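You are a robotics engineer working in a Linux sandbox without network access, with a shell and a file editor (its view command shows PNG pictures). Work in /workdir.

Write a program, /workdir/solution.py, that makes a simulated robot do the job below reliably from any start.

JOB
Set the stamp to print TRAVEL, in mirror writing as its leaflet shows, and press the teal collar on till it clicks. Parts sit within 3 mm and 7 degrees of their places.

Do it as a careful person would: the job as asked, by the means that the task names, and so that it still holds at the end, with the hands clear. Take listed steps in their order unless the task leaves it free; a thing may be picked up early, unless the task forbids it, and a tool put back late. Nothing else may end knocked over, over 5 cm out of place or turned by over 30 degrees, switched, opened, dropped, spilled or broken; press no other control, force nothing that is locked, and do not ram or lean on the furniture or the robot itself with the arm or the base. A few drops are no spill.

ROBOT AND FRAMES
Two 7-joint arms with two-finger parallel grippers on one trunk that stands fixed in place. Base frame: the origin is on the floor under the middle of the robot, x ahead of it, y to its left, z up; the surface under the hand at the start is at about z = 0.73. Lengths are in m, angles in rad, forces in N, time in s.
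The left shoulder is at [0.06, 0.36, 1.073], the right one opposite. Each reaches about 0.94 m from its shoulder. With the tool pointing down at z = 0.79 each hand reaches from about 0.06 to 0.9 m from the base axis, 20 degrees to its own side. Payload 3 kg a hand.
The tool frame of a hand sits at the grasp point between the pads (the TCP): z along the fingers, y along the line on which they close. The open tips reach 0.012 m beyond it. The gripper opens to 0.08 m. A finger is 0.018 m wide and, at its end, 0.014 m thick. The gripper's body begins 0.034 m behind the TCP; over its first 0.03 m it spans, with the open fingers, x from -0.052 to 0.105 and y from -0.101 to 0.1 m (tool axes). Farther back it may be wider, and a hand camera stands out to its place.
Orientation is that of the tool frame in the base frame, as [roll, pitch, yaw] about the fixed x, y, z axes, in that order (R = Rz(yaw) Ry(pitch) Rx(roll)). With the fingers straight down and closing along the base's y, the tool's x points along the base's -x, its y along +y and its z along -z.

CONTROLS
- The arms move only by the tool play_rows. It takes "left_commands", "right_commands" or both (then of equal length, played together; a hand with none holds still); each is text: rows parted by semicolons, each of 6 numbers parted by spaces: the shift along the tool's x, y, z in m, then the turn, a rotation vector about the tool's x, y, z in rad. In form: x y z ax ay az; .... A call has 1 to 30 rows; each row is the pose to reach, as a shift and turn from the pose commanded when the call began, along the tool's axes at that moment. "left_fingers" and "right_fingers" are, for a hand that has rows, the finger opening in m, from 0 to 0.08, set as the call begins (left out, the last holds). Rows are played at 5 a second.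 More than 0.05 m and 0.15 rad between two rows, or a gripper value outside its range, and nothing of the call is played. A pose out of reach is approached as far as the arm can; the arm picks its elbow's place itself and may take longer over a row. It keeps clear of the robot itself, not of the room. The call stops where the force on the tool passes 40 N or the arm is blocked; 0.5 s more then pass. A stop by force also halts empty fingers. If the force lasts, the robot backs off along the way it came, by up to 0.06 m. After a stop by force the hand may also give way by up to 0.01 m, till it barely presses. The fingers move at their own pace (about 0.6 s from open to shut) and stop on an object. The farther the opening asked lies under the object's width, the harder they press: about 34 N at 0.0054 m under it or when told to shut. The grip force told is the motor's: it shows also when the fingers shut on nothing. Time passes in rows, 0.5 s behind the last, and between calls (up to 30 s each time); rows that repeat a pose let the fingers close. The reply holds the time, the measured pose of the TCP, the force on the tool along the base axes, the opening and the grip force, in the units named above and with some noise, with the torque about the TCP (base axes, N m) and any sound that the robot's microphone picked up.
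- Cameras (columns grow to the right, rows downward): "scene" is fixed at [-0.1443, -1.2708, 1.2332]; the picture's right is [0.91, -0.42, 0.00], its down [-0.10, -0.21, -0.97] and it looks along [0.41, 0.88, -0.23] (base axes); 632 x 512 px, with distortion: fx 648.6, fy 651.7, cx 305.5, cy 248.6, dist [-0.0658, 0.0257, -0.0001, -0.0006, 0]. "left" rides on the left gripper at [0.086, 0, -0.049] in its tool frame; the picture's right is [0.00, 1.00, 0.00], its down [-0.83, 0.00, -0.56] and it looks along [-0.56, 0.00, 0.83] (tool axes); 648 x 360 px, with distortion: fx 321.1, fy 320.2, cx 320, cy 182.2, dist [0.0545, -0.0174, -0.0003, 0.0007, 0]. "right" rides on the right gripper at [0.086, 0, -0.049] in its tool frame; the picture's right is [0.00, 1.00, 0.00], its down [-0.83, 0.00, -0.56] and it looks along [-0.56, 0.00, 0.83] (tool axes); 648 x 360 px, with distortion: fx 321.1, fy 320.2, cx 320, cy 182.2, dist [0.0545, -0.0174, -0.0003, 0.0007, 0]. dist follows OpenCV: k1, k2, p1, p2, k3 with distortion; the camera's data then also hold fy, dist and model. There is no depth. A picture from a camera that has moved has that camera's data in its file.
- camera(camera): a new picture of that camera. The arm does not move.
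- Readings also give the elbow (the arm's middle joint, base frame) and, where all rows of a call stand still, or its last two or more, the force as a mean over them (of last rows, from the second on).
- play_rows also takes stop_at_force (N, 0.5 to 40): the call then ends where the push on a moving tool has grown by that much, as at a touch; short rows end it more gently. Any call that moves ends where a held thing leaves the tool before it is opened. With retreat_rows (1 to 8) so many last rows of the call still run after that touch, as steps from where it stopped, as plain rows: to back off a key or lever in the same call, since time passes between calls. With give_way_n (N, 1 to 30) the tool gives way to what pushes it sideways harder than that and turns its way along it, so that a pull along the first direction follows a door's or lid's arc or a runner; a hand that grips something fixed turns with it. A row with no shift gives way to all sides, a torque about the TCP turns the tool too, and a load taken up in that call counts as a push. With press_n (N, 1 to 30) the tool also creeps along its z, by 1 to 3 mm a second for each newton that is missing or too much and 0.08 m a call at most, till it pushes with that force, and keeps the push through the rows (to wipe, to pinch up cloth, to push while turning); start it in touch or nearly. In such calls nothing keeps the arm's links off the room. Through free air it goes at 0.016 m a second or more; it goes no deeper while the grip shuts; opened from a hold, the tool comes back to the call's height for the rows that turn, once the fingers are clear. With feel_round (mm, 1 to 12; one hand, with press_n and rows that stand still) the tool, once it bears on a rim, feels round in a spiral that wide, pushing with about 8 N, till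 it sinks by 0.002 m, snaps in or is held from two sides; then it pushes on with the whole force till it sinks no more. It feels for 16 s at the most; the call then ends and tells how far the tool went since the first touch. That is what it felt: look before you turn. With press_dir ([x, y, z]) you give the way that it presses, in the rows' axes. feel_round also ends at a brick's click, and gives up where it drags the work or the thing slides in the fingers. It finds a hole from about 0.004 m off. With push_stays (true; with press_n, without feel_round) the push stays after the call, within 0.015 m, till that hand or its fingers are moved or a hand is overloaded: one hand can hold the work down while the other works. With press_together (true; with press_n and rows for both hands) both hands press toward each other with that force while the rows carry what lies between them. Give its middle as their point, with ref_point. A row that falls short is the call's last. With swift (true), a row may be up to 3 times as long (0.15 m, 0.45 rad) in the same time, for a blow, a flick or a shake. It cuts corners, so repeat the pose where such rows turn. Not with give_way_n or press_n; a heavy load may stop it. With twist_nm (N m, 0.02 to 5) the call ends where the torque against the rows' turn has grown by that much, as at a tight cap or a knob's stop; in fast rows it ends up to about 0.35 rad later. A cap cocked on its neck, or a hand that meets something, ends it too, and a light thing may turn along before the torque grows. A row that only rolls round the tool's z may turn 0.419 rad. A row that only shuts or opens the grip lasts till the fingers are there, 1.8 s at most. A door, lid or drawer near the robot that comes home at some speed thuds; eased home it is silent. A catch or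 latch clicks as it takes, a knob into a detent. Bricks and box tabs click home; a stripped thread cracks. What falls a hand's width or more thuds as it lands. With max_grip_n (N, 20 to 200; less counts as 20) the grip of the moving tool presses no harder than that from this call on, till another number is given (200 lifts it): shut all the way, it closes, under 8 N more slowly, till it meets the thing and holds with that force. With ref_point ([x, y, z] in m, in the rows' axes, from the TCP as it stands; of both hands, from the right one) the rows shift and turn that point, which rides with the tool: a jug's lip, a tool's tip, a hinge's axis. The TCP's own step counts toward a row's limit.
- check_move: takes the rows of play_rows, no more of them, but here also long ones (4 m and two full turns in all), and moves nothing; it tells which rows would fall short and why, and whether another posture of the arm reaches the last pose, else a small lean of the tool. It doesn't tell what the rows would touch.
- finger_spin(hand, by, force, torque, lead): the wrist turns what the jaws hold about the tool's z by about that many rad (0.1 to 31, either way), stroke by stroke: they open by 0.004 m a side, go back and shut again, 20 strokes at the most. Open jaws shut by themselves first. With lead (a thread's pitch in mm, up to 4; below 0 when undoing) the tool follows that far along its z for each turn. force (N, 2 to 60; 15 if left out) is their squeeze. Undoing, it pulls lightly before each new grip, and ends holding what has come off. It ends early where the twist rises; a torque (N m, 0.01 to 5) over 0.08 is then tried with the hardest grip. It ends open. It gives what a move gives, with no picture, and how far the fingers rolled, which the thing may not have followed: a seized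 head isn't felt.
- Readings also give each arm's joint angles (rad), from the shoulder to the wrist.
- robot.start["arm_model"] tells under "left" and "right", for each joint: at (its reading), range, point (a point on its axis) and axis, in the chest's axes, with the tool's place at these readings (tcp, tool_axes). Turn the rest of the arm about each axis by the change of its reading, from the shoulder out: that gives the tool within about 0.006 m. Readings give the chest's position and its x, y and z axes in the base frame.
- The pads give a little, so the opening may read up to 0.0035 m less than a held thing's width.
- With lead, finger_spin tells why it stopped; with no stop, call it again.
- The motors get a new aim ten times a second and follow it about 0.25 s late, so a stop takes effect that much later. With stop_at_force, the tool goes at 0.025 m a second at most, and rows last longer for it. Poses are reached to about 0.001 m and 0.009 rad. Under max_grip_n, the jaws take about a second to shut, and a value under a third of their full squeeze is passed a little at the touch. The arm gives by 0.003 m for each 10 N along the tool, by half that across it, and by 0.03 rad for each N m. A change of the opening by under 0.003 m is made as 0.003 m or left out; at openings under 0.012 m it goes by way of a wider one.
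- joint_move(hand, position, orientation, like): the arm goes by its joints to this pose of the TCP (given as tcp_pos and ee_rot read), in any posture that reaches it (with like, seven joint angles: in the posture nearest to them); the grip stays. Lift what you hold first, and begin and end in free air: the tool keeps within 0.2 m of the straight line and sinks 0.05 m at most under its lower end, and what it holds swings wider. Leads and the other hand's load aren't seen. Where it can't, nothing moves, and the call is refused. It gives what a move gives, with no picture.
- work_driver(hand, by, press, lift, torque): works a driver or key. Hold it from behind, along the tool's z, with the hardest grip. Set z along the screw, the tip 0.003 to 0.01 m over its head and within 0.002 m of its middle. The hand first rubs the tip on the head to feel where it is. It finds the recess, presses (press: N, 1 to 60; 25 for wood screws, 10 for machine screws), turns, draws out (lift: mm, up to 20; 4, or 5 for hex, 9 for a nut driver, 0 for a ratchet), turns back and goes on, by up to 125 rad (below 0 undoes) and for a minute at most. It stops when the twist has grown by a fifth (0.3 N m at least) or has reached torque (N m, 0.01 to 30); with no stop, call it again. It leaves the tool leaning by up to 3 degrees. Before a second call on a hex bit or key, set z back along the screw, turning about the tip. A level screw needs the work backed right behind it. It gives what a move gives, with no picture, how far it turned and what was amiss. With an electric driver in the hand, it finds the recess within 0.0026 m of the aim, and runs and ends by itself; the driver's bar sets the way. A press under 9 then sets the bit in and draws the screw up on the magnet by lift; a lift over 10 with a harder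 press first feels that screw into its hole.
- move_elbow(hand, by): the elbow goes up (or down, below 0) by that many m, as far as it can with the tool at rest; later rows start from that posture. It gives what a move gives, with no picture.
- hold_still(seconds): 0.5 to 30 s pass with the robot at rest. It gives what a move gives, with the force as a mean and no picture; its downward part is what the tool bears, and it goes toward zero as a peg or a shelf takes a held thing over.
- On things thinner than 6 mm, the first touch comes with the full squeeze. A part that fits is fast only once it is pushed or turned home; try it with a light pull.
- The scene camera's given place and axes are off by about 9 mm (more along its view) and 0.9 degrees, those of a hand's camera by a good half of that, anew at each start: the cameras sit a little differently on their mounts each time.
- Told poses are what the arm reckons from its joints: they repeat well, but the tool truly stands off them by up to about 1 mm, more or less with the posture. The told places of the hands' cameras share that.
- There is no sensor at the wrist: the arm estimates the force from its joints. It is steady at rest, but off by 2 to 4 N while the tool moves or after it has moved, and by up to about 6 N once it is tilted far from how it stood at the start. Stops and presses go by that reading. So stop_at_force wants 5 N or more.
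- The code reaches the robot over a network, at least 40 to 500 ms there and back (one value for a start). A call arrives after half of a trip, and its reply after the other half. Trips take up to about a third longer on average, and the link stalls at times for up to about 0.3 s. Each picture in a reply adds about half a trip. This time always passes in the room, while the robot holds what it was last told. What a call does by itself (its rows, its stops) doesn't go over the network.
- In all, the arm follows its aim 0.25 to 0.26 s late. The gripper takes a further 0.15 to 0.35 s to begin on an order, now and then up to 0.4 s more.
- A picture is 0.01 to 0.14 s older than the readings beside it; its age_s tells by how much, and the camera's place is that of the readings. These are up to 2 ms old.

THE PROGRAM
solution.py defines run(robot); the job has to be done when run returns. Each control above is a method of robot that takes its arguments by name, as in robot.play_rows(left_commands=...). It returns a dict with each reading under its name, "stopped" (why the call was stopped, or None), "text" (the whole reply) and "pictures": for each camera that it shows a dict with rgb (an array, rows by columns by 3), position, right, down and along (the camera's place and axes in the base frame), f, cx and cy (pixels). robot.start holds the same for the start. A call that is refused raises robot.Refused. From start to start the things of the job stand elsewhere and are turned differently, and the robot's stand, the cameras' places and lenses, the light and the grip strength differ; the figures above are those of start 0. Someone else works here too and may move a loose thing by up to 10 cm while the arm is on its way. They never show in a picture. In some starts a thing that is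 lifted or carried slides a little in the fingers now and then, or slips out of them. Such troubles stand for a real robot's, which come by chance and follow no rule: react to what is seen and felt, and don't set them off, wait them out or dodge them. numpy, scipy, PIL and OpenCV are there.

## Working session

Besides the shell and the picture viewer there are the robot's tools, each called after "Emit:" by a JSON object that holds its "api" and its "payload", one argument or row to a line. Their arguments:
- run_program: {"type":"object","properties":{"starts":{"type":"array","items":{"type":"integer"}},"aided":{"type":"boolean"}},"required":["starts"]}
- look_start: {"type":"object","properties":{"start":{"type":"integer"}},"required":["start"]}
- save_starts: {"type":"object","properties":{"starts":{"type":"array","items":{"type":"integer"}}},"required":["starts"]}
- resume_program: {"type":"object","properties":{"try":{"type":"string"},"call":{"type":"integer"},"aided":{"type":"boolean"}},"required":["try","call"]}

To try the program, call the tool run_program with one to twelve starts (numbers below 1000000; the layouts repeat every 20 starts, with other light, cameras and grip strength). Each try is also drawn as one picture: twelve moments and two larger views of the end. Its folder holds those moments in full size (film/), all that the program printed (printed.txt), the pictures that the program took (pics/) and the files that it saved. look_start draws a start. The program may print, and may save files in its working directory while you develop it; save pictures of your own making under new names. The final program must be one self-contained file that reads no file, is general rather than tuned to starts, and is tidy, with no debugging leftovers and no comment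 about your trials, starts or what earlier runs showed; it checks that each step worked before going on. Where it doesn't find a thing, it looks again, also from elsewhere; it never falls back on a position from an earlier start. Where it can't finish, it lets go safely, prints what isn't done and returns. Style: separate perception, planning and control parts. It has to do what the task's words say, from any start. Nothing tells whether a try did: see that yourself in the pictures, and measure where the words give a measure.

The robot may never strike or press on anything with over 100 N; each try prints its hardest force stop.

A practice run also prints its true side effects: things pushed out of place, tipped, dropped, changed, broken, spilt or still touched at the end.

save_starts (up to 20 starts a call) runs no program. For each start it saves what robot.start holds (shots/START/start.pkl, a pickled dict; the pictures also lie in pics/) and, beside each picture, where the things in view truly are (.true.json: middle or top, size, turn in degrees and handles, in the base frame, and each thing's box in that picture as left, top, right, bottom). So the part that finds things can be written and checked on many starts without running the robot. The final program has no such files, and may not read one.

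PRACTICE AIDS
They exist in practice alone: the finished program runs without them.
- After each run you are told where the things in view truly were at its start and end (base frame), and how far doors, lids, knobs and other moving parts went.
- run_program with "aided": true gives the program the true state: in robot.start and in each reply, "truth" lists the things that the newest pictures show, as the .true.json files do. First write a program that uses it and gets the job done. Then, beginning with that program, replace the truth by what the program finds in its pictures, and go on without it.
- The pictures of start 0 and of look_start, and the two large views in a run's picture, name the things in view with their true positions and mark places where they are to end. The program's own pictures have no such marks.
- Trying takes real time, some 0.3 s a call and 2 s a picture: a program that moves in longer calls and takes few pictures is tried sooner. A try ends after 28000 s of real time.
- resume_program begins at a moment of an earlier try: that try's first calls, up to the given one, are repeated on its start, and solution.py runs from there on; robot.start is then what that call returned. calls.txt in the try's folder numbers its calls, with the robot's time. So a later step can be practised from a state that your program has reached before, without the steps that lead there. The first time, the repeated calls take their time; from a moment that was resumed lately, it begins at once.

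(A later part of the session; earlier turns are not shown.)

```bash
        if body.name not in BLOCKS and not self.scene.search(body.name, [view]):
            self.look_round(body.moved(place))

    def shift(self, body):
        """Bring a thing to where the hand has room for it."""
        plan = self.planner.shifting(body, self.arm.reach)
        if plan is None:
            self.survey()
            raise Setback("the hand has no room at the %s" % body.name)
        reach, grasp, place = plan
        self.use(reach)
        self.take(body, grasp)
        if body.name in BLOCKS:
            self.put_down(place)
        else:
            self.arm.play(reach.sweep(self.arm.aim, raised(place @ grasp.tool, 0.5 * MM), 0.005), stop_at_force=20)
            self.let_go(place)

    def recover(self):
        """Get the hand empty and clear after a setback."""
        arm = self.arm
        if arm.still_holds:
            arm.rise()
            body = arm.carried
            resting = body.moved(levelled(body.pose, TABLE_Z))
            place = self.planner.better_place(arm.reach, resting, arm.grasp, self.scene.things(), sliding=False)
            if place is not None:
                self.put_down(place)
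        elif arm.held:
            lost = arm.carried
            arm.release(0.08)
            arm.rise()
            self.look_round(lost)
        arm.rise()

    # ---- Setting the parts

    def line_up(self, name):
        """Bring the held part over the holder and see exactly how both lie."""
        arm, scene = self.arm, self.scene
        for _ in range(3):
            if not self.planner.can_seat(arm.reach, name, arm.grasp, scene.holder):
                raise Setback("the hand has no room at the holder")
            self.travel(self.planner.staging(arm.reach, name, arm.grasp, scene.holder))
            view = self.look()
            if scene.measure(scene.holder, view, arm.carried):
                break
            self.look_round(scene.holder)
        else:
            raise Setback("the holder is not to be seen")
        seen = measure_held(arm.carried, view, scene.things())
        if seen is None:
            raise Setback("the %s has slid in the fingers" % name)
        slide = to_twist(inverse(arm.carried.pose) @ seen.pose)
        if name == "collar":
            arm.held = arm.held.moved(inverse(arm.pose) @ seen.pose)
        elif np.linalg.norm(slide[[0, 2]]) > 2.5 * MM or abs(slide[4]) > 0.05:
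            raise Setback("the %s has slid in the fingers" % name)

    def tool_for(self, x, y, z):
        """The tool's pose that holds the part at a place (mm) in the holder's frame."""
        return self.scene.holder.pose @ pose(np.multiply((x, y, z), MM)) @ inverse(self.arm.held.pose)

    def part_height(self):
        return (inverse(self.scene.holder.pose) @ self.arm.carried.pose)[2, 3] / MM

    def enter(self, x, start, end, attempts):
        """Lower the held part from one height to another (mm) at x; where it meets a rim, try a little to the side."""
        arm = self.arm
        for along, across in NUDGES[:attempts]:
            arm.settle(self.tool_for(x + along, across, start))
            arm.lower_to(self.tool_for(x, 0, end)[2, 3], 1.2 * MM)
            if not arm.still_holds:
                break
            if self.part_height() < (start + 2 * end) / 3:
                return
            arm.move(raised(arm.aim, (start - self.part_height()) * MM), 0.004)
        raise Setback("the %s does not go in" % arm.held.name)

    def seat_block(self, letter):
        """Lower the held block beside its neighbour, and push it up to that one."""
        arm, last = self.arm, letter == WORD[-1]
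        x = SLOT_X[letter] - (0 if last else 2.5)
        clear = POCKET_FLOOR + BLOCK_HEIGHT + 3
        arm.move(self.tool_for(x, 0, clear + 6))
        arm.move(self.tool_for(x, 0, clear), 0.004)
        self.enter(x, clear, HOLDER_SIZE[2] + 2, attempts=5)
        self.enter(x, HOLDER_SIZE[2] + 2, POCKET_FLOOR + 0.5, attempts=len(NUDGES))
        if not last:
            along = self.scene.holder.pose[:3, 0]
            arm.feel(along * (along @ (self.tool_for(SLOT_X[letter] + 0.5, 0, 0) - arm.pose)[:3, 3]), MM, force=6.0)
        arm.release(0.03)

    def seat_collar(self):
        """Lower the held collar over the blocks and onto the pins, and press it till it clicks."""
        arm = self.arm
        clear = POCKET_FLOOR + BLOCK_HEIGHT + 2
        arm.move(self.tool_for(0.7, 0, clear + 12))
        arm.move(self.tool_for(0.7, 0, clear), 0.004)
        self.enter(0.7, clear, PIN_TOP + 1.5, attempts=len(NUDGES))
        arm.clicked = False
        self.enter(0, PIN_TOP + 1.5, HOLDER_SIZE[2] + 2.5, attempts=len(NUDGES))
        self.press()
        arm.release(0.058)

    def press(self):
        """Push down till the collar clicks or the force is at its limit, and ease off again."""
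        arm, rest = self.arm, self.arm.force[2]
        for _ in range(30):
            if arm.clicked or arm.force[2] > PRESS_FORCE or not arm.play([raised(arm.aim, -MM)]):
                break
        arm.play([raised(arm.aim, max(0.0, arm.pose[2, 3] - arm.aim[2, 3]))])

    def set_part(self, name):
        """One go at getting a part into the holder; it may only get the part or the holder to a better place."""
        scene = self.scene
        part = scene.loose(name)
        if part is None or scene.holder is None or scene.leaflet is None:
            self.survey()
            return
        if not self.planner.workable(scene.holder):
            self.shift(scene.holder)
            return
        plan = self.planner.setting(part, self.arm.reach)
        if plan is None:
            self.shift(part)
            return
        self.use(plan[0])
        if not self.arm.calibrated:
            self.calibrate()
            return
        self.take(part, plan[1])
        self.line_up(name)
        if name == "collar":
            self.seat_collar()
        else:
            self.seat_block(name)
        scene.seated.append(name)
        self.arm.rise()
        self.inspect(name)

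    def inspect(self, name):
        scene = self.scene
        self.travel(raised(self.planner.staging(self.arm.reach, WORD[0], self.arm.grasp, scene.holder), 0.02))
        view = self.look()
        scene.measure(scene.holder, view)
        scene.check_seated([view])

    def assemble(self):
        self.arm = self.arms[1]
        self.use(self.arms[0].reach)
        for name in SEATS:
            for _ in range(ATTEMPTS):
                try:
                    self.set_part(name)
                except Setback as setback:
                    print("Again, as %s." % setback)
                    self.recover()
                if name in self.scene.seated:
                    break
            else:
                raise Setback("the %s could not be set" % name)


def run(robot):
    job = Job(robot)
    try:
        job.assemble()
        print("The stamp is set to %s and its collar has clicked." % WORD)
    except (Setback, robot.Refused) as trouble:
        missing = ", ".join(name for name in SEATS if name not in job.scene.seated)
        print("Not done: %s (%s)." % (missing, trouble))
    job.park()
EOF
cat > dev/dbg.py <<'EOF'
import pickle as _pk, traceback as _tb, time as _tm
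np.set_printoptions(precision=2, suppress=True, linewidth=220)
_LOG, _TR, _OUT, _J = [], {}, [], []
def _p(*a): _OUT.append(' '.join(str(x) for x in a))
_print = print
def print(*a): _print(*a); _p('>>', *a)
class _Spy:
    def __init__(s, robot): s._r = robot; s.start = robot.start; s.Refused = robot.Refused; s.n = 0; s.t = 0
    def __getattr__(s, name):
        f = getattr(s._r, name)
        def call(**kw):
            r = f(**kw); s.n += 1; s.t = r.get('time_s', s.t)
            for t in r.get('truth') or []:
                k = t['name']; v = (t['centre'], t['yaw'], t['tilt'])
                if 'hub' not in k and k in _TR and _TR[k] != v: _p('     truth', k, v)
                _TR[k] = v
            if name == 'camera':
                a = [a for a in _J[0].arms if a.hand == kw['camera']][0]; p = dict(r['pictures'][a.hand])
                _LOG.append((a.hand, p, a.pose, round(a.opening, 3), r.get('truth'), s.n, a.eye.correction, a.held and (a.held.name, a.held.pose), _J[0].scene.holder and _J[0].scene.holder.pose))
                _p('   #%d picture %d' % (s.n, len(_LOG) - 1))
            else:
                extra = [l for l in r['text'].split('\n') if not l.startswith(('left', 'right', 'chest', 'time_s', 'stops so', 'stopped in'))]
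                if r['stopped'] or extra:
                    h = 'left' if 'left_commands' in kw else 'right'
                    _p('   #%d t %.0f' % (s.n, s.t), 'z %.1f' % (r[h + '_tcp_pos'][2] * 1000 - 730), 'F', r[h + '_ft_force'], 'w', r[h + '_grip_width'], (r['stopped'] or '')[:150], extra or '')
            return r
        return call
def _wrap(cls, name, after=None, before=None):
    f = getattr(cls, name)
    def g(s, *a, **k):
        if before: _p(before(s, *a, **k))
        r = f(s, *a, **k)
        if after: _p(after(s, r, *a, **k))
        return r
    setattr(cls, name, g)
_xy = lambda P: '(%.4f %.4f %.1f yaw %.1f)' % (P[0, 3], P[1, 3], P[2, 3] * 1000 - 730, yaw_of(P) / DEG)
_wrap(Job, 'set_part', before=lambda s, n: '== %s #%d t %.0f' % (n, s.arm.robot.n, s.arm.robot.t))
_wrap(Job, 'take', before=lambda s, b, g: ' take %s %s %s heading %.0f cost %.1f' % (s.arm.hand, b.name, _xy(b.pose), heading_of(g.tool) / DEG, g.cost), after=lambda s, r, b, g: '  width %.4f' % s.arm.opening)
_wrap(Job, 'put_down', before=lambda s, p: ' put down ' + _xy(p))
_wrap(Job, 'calibrate', before=lambda s: ' calibrate ' + s.arm.hand, after=lambda s, r: '  eye %s' % (to_twist(s.arm.eye.correction) * 1000))
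_wrap(Job, 'survey', after=lambda s, r: ' survey ' + ' '.join(b.name + _xy(b.pose) for b in s.scene.things()))
_wrap(Job, 'look_round', before=lambda s, b: ' look round ' + b.name)
_wrap(Job, 'enter', after=lambda s, r, *a, **k: '  entered %s' % (to_twist(inverse(s.scene.holder.pose) @ s.arm.carried.pose) * 1000))
_wrap(Job, 'press', after=lambda s, r: '  pressed clicked %s' % s.arm.clicked)
_fit = fit
def fit(bodies, views, *a, **k):
    before = [b.pose for b in bodies]; r = _fit(bodies, views, *a, **k)
    if len(views) == 1 or k.get('eye'):
        _p('    fit', ' | '.join('%s %.2f %.2f n%d %s' % (b.name, q.share, q.ends, q.count, (to_twist(inverse(p) @ b.pose) * 1000).round(1)) for b, q, p in zip(bodies, r, before)))
    return r
_init = Job.__init__
def _ji(s, robot): _J.append(s); _init(s, robot)
Job.__init__ = _ji
_run = run
def run(robot):
    t0 = _tm.process_time()
    try: _run(_Spy(robot))
    except Exception: print(_tb.format_exc())
    _p('cpu %.0f' % (_tm.process_time() - t0))
    for e in _LOG: e[1]['rgb'] = cv2.imencode('.png', e[1]['rgb'])[1]
    _pk.dump(_LOG, open('log.pkl', 'wb')); open('trace.txt', 'w').write('\n'.join(_OUT) + '\n')
EOF
python3 - <<'EOF'
s=open('/workdir/dev/off.py').read()
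s=s.replace("    eyes={'left':Eye(),'right':Eye()}\n","    for e in L:\n        if e[1]['rgb'].ndim<3: e[1]['rgb']=cv2.imdecode(e[1]['rgb'],1)\n    eyes={'left':Eye(),'right':Eye()}\n")
open('/workdir/dev/off.py','w').write(s)
EOF
cat > dev/t11.py <<'EOF'
from off import *
# the planner on all true layouts
for s in range(20):
    B,lf=layout(s);sc=Scene();sc.leaflet=lf;sc.holder=B['holder'];sc.collar=B['collar']
    loose={k:b for k,b in B.items() if len(k)==1}
    class Sg:
        def __init__(s,b): s.b=b;s.letter=b.name
        def block(s,l): return s.b
    sc.table=cv2.convexHull(np.float32([b.pose[:2,3] for b in B.values()]))
    R=[Reach(1),Reach(-1)];P=Planner(sc,R);fav=R[1];out=[];t0=time.time();nm=lambda r:'LR'[R.index(r)]
    for name in SEATS:
        for k in range(4):
            sc.sightings=[Sg(b) for b in loose.values()];part=sc.collar if name=='collar' else loose[name]
            plan=P.workable(sc.holder) and P.setting(part,fav)
            if plan:
                fav=plan[0];out.append(name[0]+nm(fav).lower());sc.seated.append(name);loose.pop(name,0)
                if P.route(fav,part.pose@plan[1].tool,P.staging(fav,name,plan[1],sc.holder),.03,part.moved(inverse(plan[1].tool)).outline) is None: out.append('NOROUTE')
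                break
            b=part if P.workable(sc.holder) else sc.holder
            plan=P.shifting(b,fav)
            if plan is None: out.append('[FAIL %s]'%b.name);break
            fav=plan[0];out.append('[%s %s c%.1f %.0fmm %.0fd]'%(b.name,nm(fav),plan[1].cost,apart(b.pose,plan[2])*1000,angle_between(b.pose,plan[2])/DEG))
            if P.route(fav,b.pose@plan[1].tool,plan[2]@plan[1].tool,.03) is None: out.append('NOROUTE')
            b.pose=plan[2]
    print(s,' '.join(out),'%.1fs'%(time.time()-t0),flush=True)
EOF
cd dev && python3 t11.py
```

```text
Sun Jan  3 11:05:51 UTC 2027
0 Tl [R L c0.0 21mm 45d] Rl Al Vl El Ll cl 0.1s
1 Tr Rl Ar Vr Er Lr cr 0.0s
2 [T L c5.8 62mm 0d] Tl Rl [A L c1.0 45mm 45d] Al Vl El Ll cl 0.1s
3 Tr [R R c0.0 15mm 45d] Rr Ar Vr Er Lr cr 0.1s
4 Tl Rl [A L c0.0 45mm 45d] Al Vl El Ll cl 0.1s
5 Tl Rl Al Vl El [L R c0.0 30mm 45d] Lr cr 0.1s
6 Tl Rl [A L c0.0 21mm 45d] Al Vl Er Lr cr 0.1s
7 Tl Rl Al Vl El Ll cl 0.0s
8 [T L c0.0 34mm 90d] Tl Rl Ar Vl El Ll cl 0.1s
9 Tr Rr Ar Vr [E L c0.0 21mm 45d] El Ll cl 0.1s
10 Tl Rl Al [V L c0.0 15mm 45d] Vl El [L L c0.0 0mm 45d] Ll cl 0.1s
11 [T L c0.0 42mm 90d] Tl Rl [A L c0.0 34mm 45d] Al Vl El Ll cl 0.1s
12 Tl Rl Al Vl El Ll cl 0.0s
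13 Tl Rl Ar Vl El Ll cl 0.0s
14 Tr Rr Ar Vr Er Ll cl 0.0s
15 Tr Rr Ar [V R c0.0 47mm 0d] Vr Er Lr cr 0.1s
16 Tr Rr Ar Vr [E L c0.0 106mm 0d] El Lr cr 0.1s
17 Tr Rr Ar Vr Er Lr cr 0.0s
18 [holder R c1.0 45mm 0d] Tr Rr [A L c0.0 128mm 0d] Al [V L c0.0 15mm 45d] Vl [E L c0.0 15mm 45d] El Ll cl 0.3s
19 Tr [R R c1.0 15mm 45d] Rr Ar Vr Er Lr cr 0.1s
```

```bash
cd /workdir && ls && wc -l src/*.py && cat src/a_geom.py src/b_shapes.py
```

```text
build.py
dev
pics
runs
shots
solution.py
src
start0
tmp
   83 src/a_geom.py
  196 src/b_shapes.py
  245 src/c_view.py
  263 src/d_find.py
  135 src/e_scene.py
  230 src/f_plan.py
  102 src/g_arm.py
   21 src/glyphs.py
  316 src/h_job.py
 1591 total
import functools
import itertools
import math

import cv2
import numpy as np
from scipy.optimize import least_squares, minimize
from scipy.spatial.transform import Rotation

MM = 0.001
DEG = math.pi / 180


# ======================================================================
# Geometry
# ======================================================================

def pose(position=(0, 0, 0), rotation=None):
    """A 4 x 4 rigid transform."""
    result = np.eye(4)
    result[:3, 3] = position
    if rotation is not None:
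        result[:3, :3] = rotation
    return result


def turn(vector):
    """The transform that turns by a rotation vector."""
    return pose(rotation=Rotation.from_rotvec(np.array(vector, float)).as_matrix())


def upright(x, y, z, yaw):
    return pose((x, y, z)) @ turn((0, 0, yaw))


def from_twist(twist):
    return pose(twist[:3]) @ turn(twist[3:])


def to_twist(transform):
    return np.r_[transform[:3, 3], Rotation.from_matrix(transform[:3, :3]).as_rotvec()]


def inverse(transform):
    back = transform[:3, :3].T
    return pose(-back @ transform[:3, 3], back)


def carry(transform, points):
    return np.asarray(points, float) @ transform[:3, :3].T + transform[:3, 3]


def yaw_of(transform):
    return math.atan2(transform[1, 0], transform[0, 0])


def tilt_of(transform):
    return math.acos(min(1.0, max(-1.0, transform[2, 2])))


def wrap(angle, period=2 * math.pi):
    return (angle + period / 2) % period - period / 2


def unit(vectors):
    return vectors / np.maximum(np.linalg.norm(vectors, axis=-1, keepdims=True), 1e-12)


def apart(first, second):
    """The level distance between two poses."""
    return float(np.linalg.norm(first[:2, 3] - second[:2, 3]))


def raised(transform, height):
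    return pose((0, 0, height)) @ transform


def levelled(transform, height):
    return upright(*transform[:2, 3], height, yaw_of(transform))


def angle_between(first, second):
    return float(np.linalg.norm(to_twist(inverse(first) @ second)[3:]))


# ======================================================================
# What the parts look like (figures in mm)
# ======================================================================

NOTHING, METAL, WOOD, RED, TEAL, FINGER = range(6)

WORD = "TRAVEL"
TABLE_Z = 0.73

HOLDER_SIZE = (135.2, 47.3, 19.7)
SOLE_HEIGHT = 2.0
POCKET_SIZE = (102.3, 29.4, 8.0)
PIN_X, PIN_RADIUS, PIN_TOP = 60.0, 2.5, 27.0
COLLAR_SIZE = (135.9, 45.8, 8.3)
WINDOW_SIZE = (103.3, 24.0)
HOLE_RADIUS = 3.2
FOOT_DEPTH, FOOT_HEIGHT = 27.6, 7.0
BODY_DEPTH, BODY_HEIGHT = 21.6, 25.5
BLOCK_HEIGHT = 27.8
SIDE_BEVEL = 0.35
BLOCK_WIDTH = {"T": 16.5, "R": 16.0, "A": 17.7, "V": 17.4, "E": 14.9, "L": 14.7, "O": 17.6, "S": 15.6}

LEAFLET_SIZE, LEAFLET_LEAN = (420.0, 306.0), 30 * DEG

# The leaflet's teal drawings: corners to the right of and up from the middle of its lower edge.
LEAFLET_DRAWINGS = (((-191, 91), (-107, 80), (-111, 56), (-195, 67)),
                    ((-86, 109), (42, 92), (35, 54), (-92, 71)),
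                    ((58, 93), (193, 92), (193, 47), (57, 48)))

#GLYPHS

GLYPH_CELL, GLYPH_SPAN = 0.1, 16.0


def draw_glyph(outlines):
    """The letter as a square mask that reaches GLYPH_SPAN to each side."""
    size = int(round(2 * GLYPH_SPAN / GLYPH_CELL)) + 1
    mask = np.zeros((size, size), np.uint8)
    corners = [np.round((np.reshape(line, (-1, 2)) + GLYPH_SPAN) / GLYPH_CELL).astype(np.int32)
               for line in outlines]
    cv2.fillPoly(mask, corners, 1)
    return mask


def along_outline(corners, height, spacing):
    """Points and directions spread along a closed level outline."""
    corners = np.reshape(corners, (-1, 2))
    sides = np.roll(corners, -1, axis=0) - corners
    lengths = np.linalg.norm(sides, axis=1)
    starts = np.cumsum(lengths) - lengths
    places = np.arange(spacing / 2, lengths.sum(), spacing)
    side = np.searchsorted(starts, places) - 1
    directions = unit(sides)[side]
    points = corners[side] + directions * (places - starts[side])[:, None]
    return np.c_[points, np.full(len(points), height)], np.c_[directions, np.zeros(len(points))]


def circle(x, radius):
    angles = np.linspace(0, 2 * math.pi, 24, endpoint=False)
    return np.c_[x + radius * np.cos(angles), radius * np.sin(angles)]


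class Shape:
    """A solid made of boxes (x0, x1, y0, y1, z0, z1), with points along its edges."""

    def __init__(self, material, boxes, spacing=None, studs=(), lines=(), glyph=None):
        self.material = material
        boxes = np.array(boxes, float).reshape(-1, 3, 2)
        solids = np.concatenate([boxes, np.array(studs, float).reshape(-1, 3, 2)]) * MM
        self.low, self.high = solids[:, :, 0], solids[:, :, 1]
        self.middle = (self.low.min(0) + self.high.max(0)) / 2
        self.radius = np.linalg.norm(self.high.max(0) - self.middle) + 2 * MM
        self.glyph = None if glyph is None else draw_glyph(glyph)
        if spacing:
            edges = [self._box_edges(boxes, spacing), *lines]
            for outline, height in itertools.product(glyph or (), (BODY_HEIGHT, BLOCK_HEIGHT)):
                edges.append(along_outline(outline, height, spacing))
            self.points = np.concatenate([points for points, _ in edges]) * MM
            self.directions = np.concatenate([directions for _, directions in edges])

    @staticmethod
    def _box_edges(boxes, spacing):
        """Points on those edges of the boxes that are also edges of their union."""
        found = {}
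        for box, axis in itertools.product(boxes, range(3)):
            across = [other for other in range(3) if other != axis]
            count = max(1, int((box[axis, 1] - box[axis, 0]) / spacing))
            for place, corner in itertools.product(np.linspace(*box[axis], count + 2)[1:-1],
                                                   itertools.product(*box[across])):
                point = np.zeros(3)
                point[axis], point[across] = place, corner
                probes = np.tile(point, (4, 1))
                probes[:, across] += 0.05 * np.array([(1, 1), (1, -1), (-1, 1), (-1, -1)])
                inside = ((probes[:, None] > boxes[:, :, 0]) & (probes[:, None] < boxes[:, :, 1])).all(2).any(1)
                if inside.sum() % 2:
                    found[tuple(point.round(2))] = np.eye(3)[axis]
        return np.array(list(found)), np.array(list(found.values()))

    def distance(self, points):
        """How near points (in the shape's frame) come to it."""
        gaps = np.maximum(self.low - points[:, None], points[:, None] - self.high)
        return float(np.linalg.norm(np.maximum(gaps, 0), axis=2).min())

    def cast(self, origin, rays):
        """How far rays (in the shape's frame) go till they meet it, and what they meet."""
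        rays = np.where(np.abs(rays) < 1e-9, 1e-9, rays)
        first = (self.low - origin) / rays[:, None]
        second = (self.high - origin) / rays[:, None]
        enter, leave = np.minimum(first, second).max(2), np.maximum(first, second).min(2)
        distance = np.where((enter < leave) & (enter > 0), enter, np.inf).min(1)
        material = np.full(len(rays), self.material)
        if self.glyph is not None:
            for height in np.linspace(BODY_HEIGHT, BLOCK_HEIGHT, 6) * MM:
                reach = (height - origin[2]) / rays[:, 2]
                cells = ((origin[:2] + rays[:, :2] * reach[:, None]) / MM + GLYPH_SPAN) / GLYPH_CELL
                cells = np.clip(np.round(cells), 0, len(self.glyph) - 1).astype(int)
                hit = (self.glyph[cells[:, 1], cells[:, 0]] > 0) & (reach > 0) & (reach < distance + 1e-6)
                distance[hit], material[hit] = reach[hit], RED
        return distance, material


def frame_boxes(outer, inner, bottom, top):
    x, y, inner_x, inner_y = outer[0] / 2, outer[1] / 2, inner[0] / 2, inner[1] / 2
    return [(-x, x, inner_y, y, bottom, top), (-x, x, -y, -inner_y, bottom, top),
            (inner_x, x, -inner_y, inner_y, bottom, top), (-x, -inner_x, -inner_y, inner_y, bottom, top)]


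def centred_box(length, depth, bottom, top, x=0.0):
    return (x - length / 2, x + length / 2, -depth / 2, depth / 2, bottom, top)


def block_shape(letter):
    width = BLOCK_WIDTH[letter]
    boxes = [centred_box(width, FOOT_DEPTH, 0, FOOT_HEIGHT), centred_box(width, BODY_DEPTH, FOOT_HEIGHT, BODY_HEIGHT)]
    return Shape(WOOD, boxes, spacing=1.0, glyph=GLYPHS.get(letter))


@functools.lru_cache(maxsize=64)
def fingers_shape(opening):
    """The fingers in the tool's frame, a little larger than they are."""
    gap = opening / MM / 2 - 0.5
    boxes = [(-9.5, 9.5, gap, gap + 18, -11, 12.5), (-12, 12, gap + 4, gap + 55, -40, -2)]
    return Shape(FINGER, boxes + [(x0, x1, -y1, -y0, z0, z1) for x0, x1, y0, y1, z0, z1 in boxes])


POCKET_FLOOR = HOLDER_SIZE[2] - POCKET_SIZE[2]
HOLDER = Shape(METAL, frame_boxes(HOLDER_SIZE, POCKET_SIZE, SOLE_HEIGHT, HOLDER_SIZE[2])
               + [centred_box(*POCKET_SIZE[:2], SOLE_HEIGHT, POCKET_FLOOR)], spacing=2.0,
               studs=[centred_box(2 * PIN_RADIUS, 2 * PIN_RADIUS, HOLDER_SIZE[2], PIN_TOP, x)
                      for x in (-PIN_X, PIN_X)])
COLLAR = Shape(TEAL, frame_boxes(COLLAR_SIZE, WINDOW_SIZE, 0, COLLAR_SIZE[2]), spacing=1.5,
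               lines=[along_outline(circle(x, HOLE_RADIUS), COLLAR_SIZE[2], 1.0) for x in (-PIN_X, PIN_X)])
BLOCKS = {letter: block_shape(letter) for letter in BLOCK_WIDTH}


def slot_places():
    """Where along the holder each block belongs, packed from the first letter's end, and the room left over."""
    places, face = {}, POCKET_SIZE[0] / 2
    for letter in WORD:
        width = BLOCK_WIDTH[letter] + SIDE_BEVEL
        places[letter] = face - width / 2
        face -= width
    spare = face + POCKET_SIZE[0] / 2
    places[WORD[-1]] -= spare / 2
    return places, spare


SLOT_X, SPARE_ROOM = slot_places()
SEATS = {letter: pose((x * MM, 0, POCKET_FLOOR * MM)) for letter, x in SLOT_X.items()}
SEATS["collar"] = pose((0, 0, HOLDER_SIZE[2] * MM))

ON_TABLE = np.array([5 * MM, 5 * MM, 0.3 * MM, 0.002, 0.002, 0.2])
NEARLY_KNOWN = np.array([0.5 * MM, 0.5 * MM, 0.3 * MM, 0.002, 0.002, 0.01])


class Body:
    """A shape at a pose in the base frame; `play` is how far off that may be, along and about its axes."""

    def __init__(self, name, shape, place, play=ON_TABLE):
        self.name, self.shape, self.pose, self.play = name, shape, place, play

    @property
    def middle(self):
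        return carry(self.pose, self.shape.middle)

    @property
    def outline(self):
        return carry(self.pose, self.shape.points[::3])

    def moved(self, place, play=ON_TABLE):
        return Body(self.name, self.shape, place, play)

    def distance(self, points):
        return self.shape.distance(carry(inverse(self.pose), points))
```

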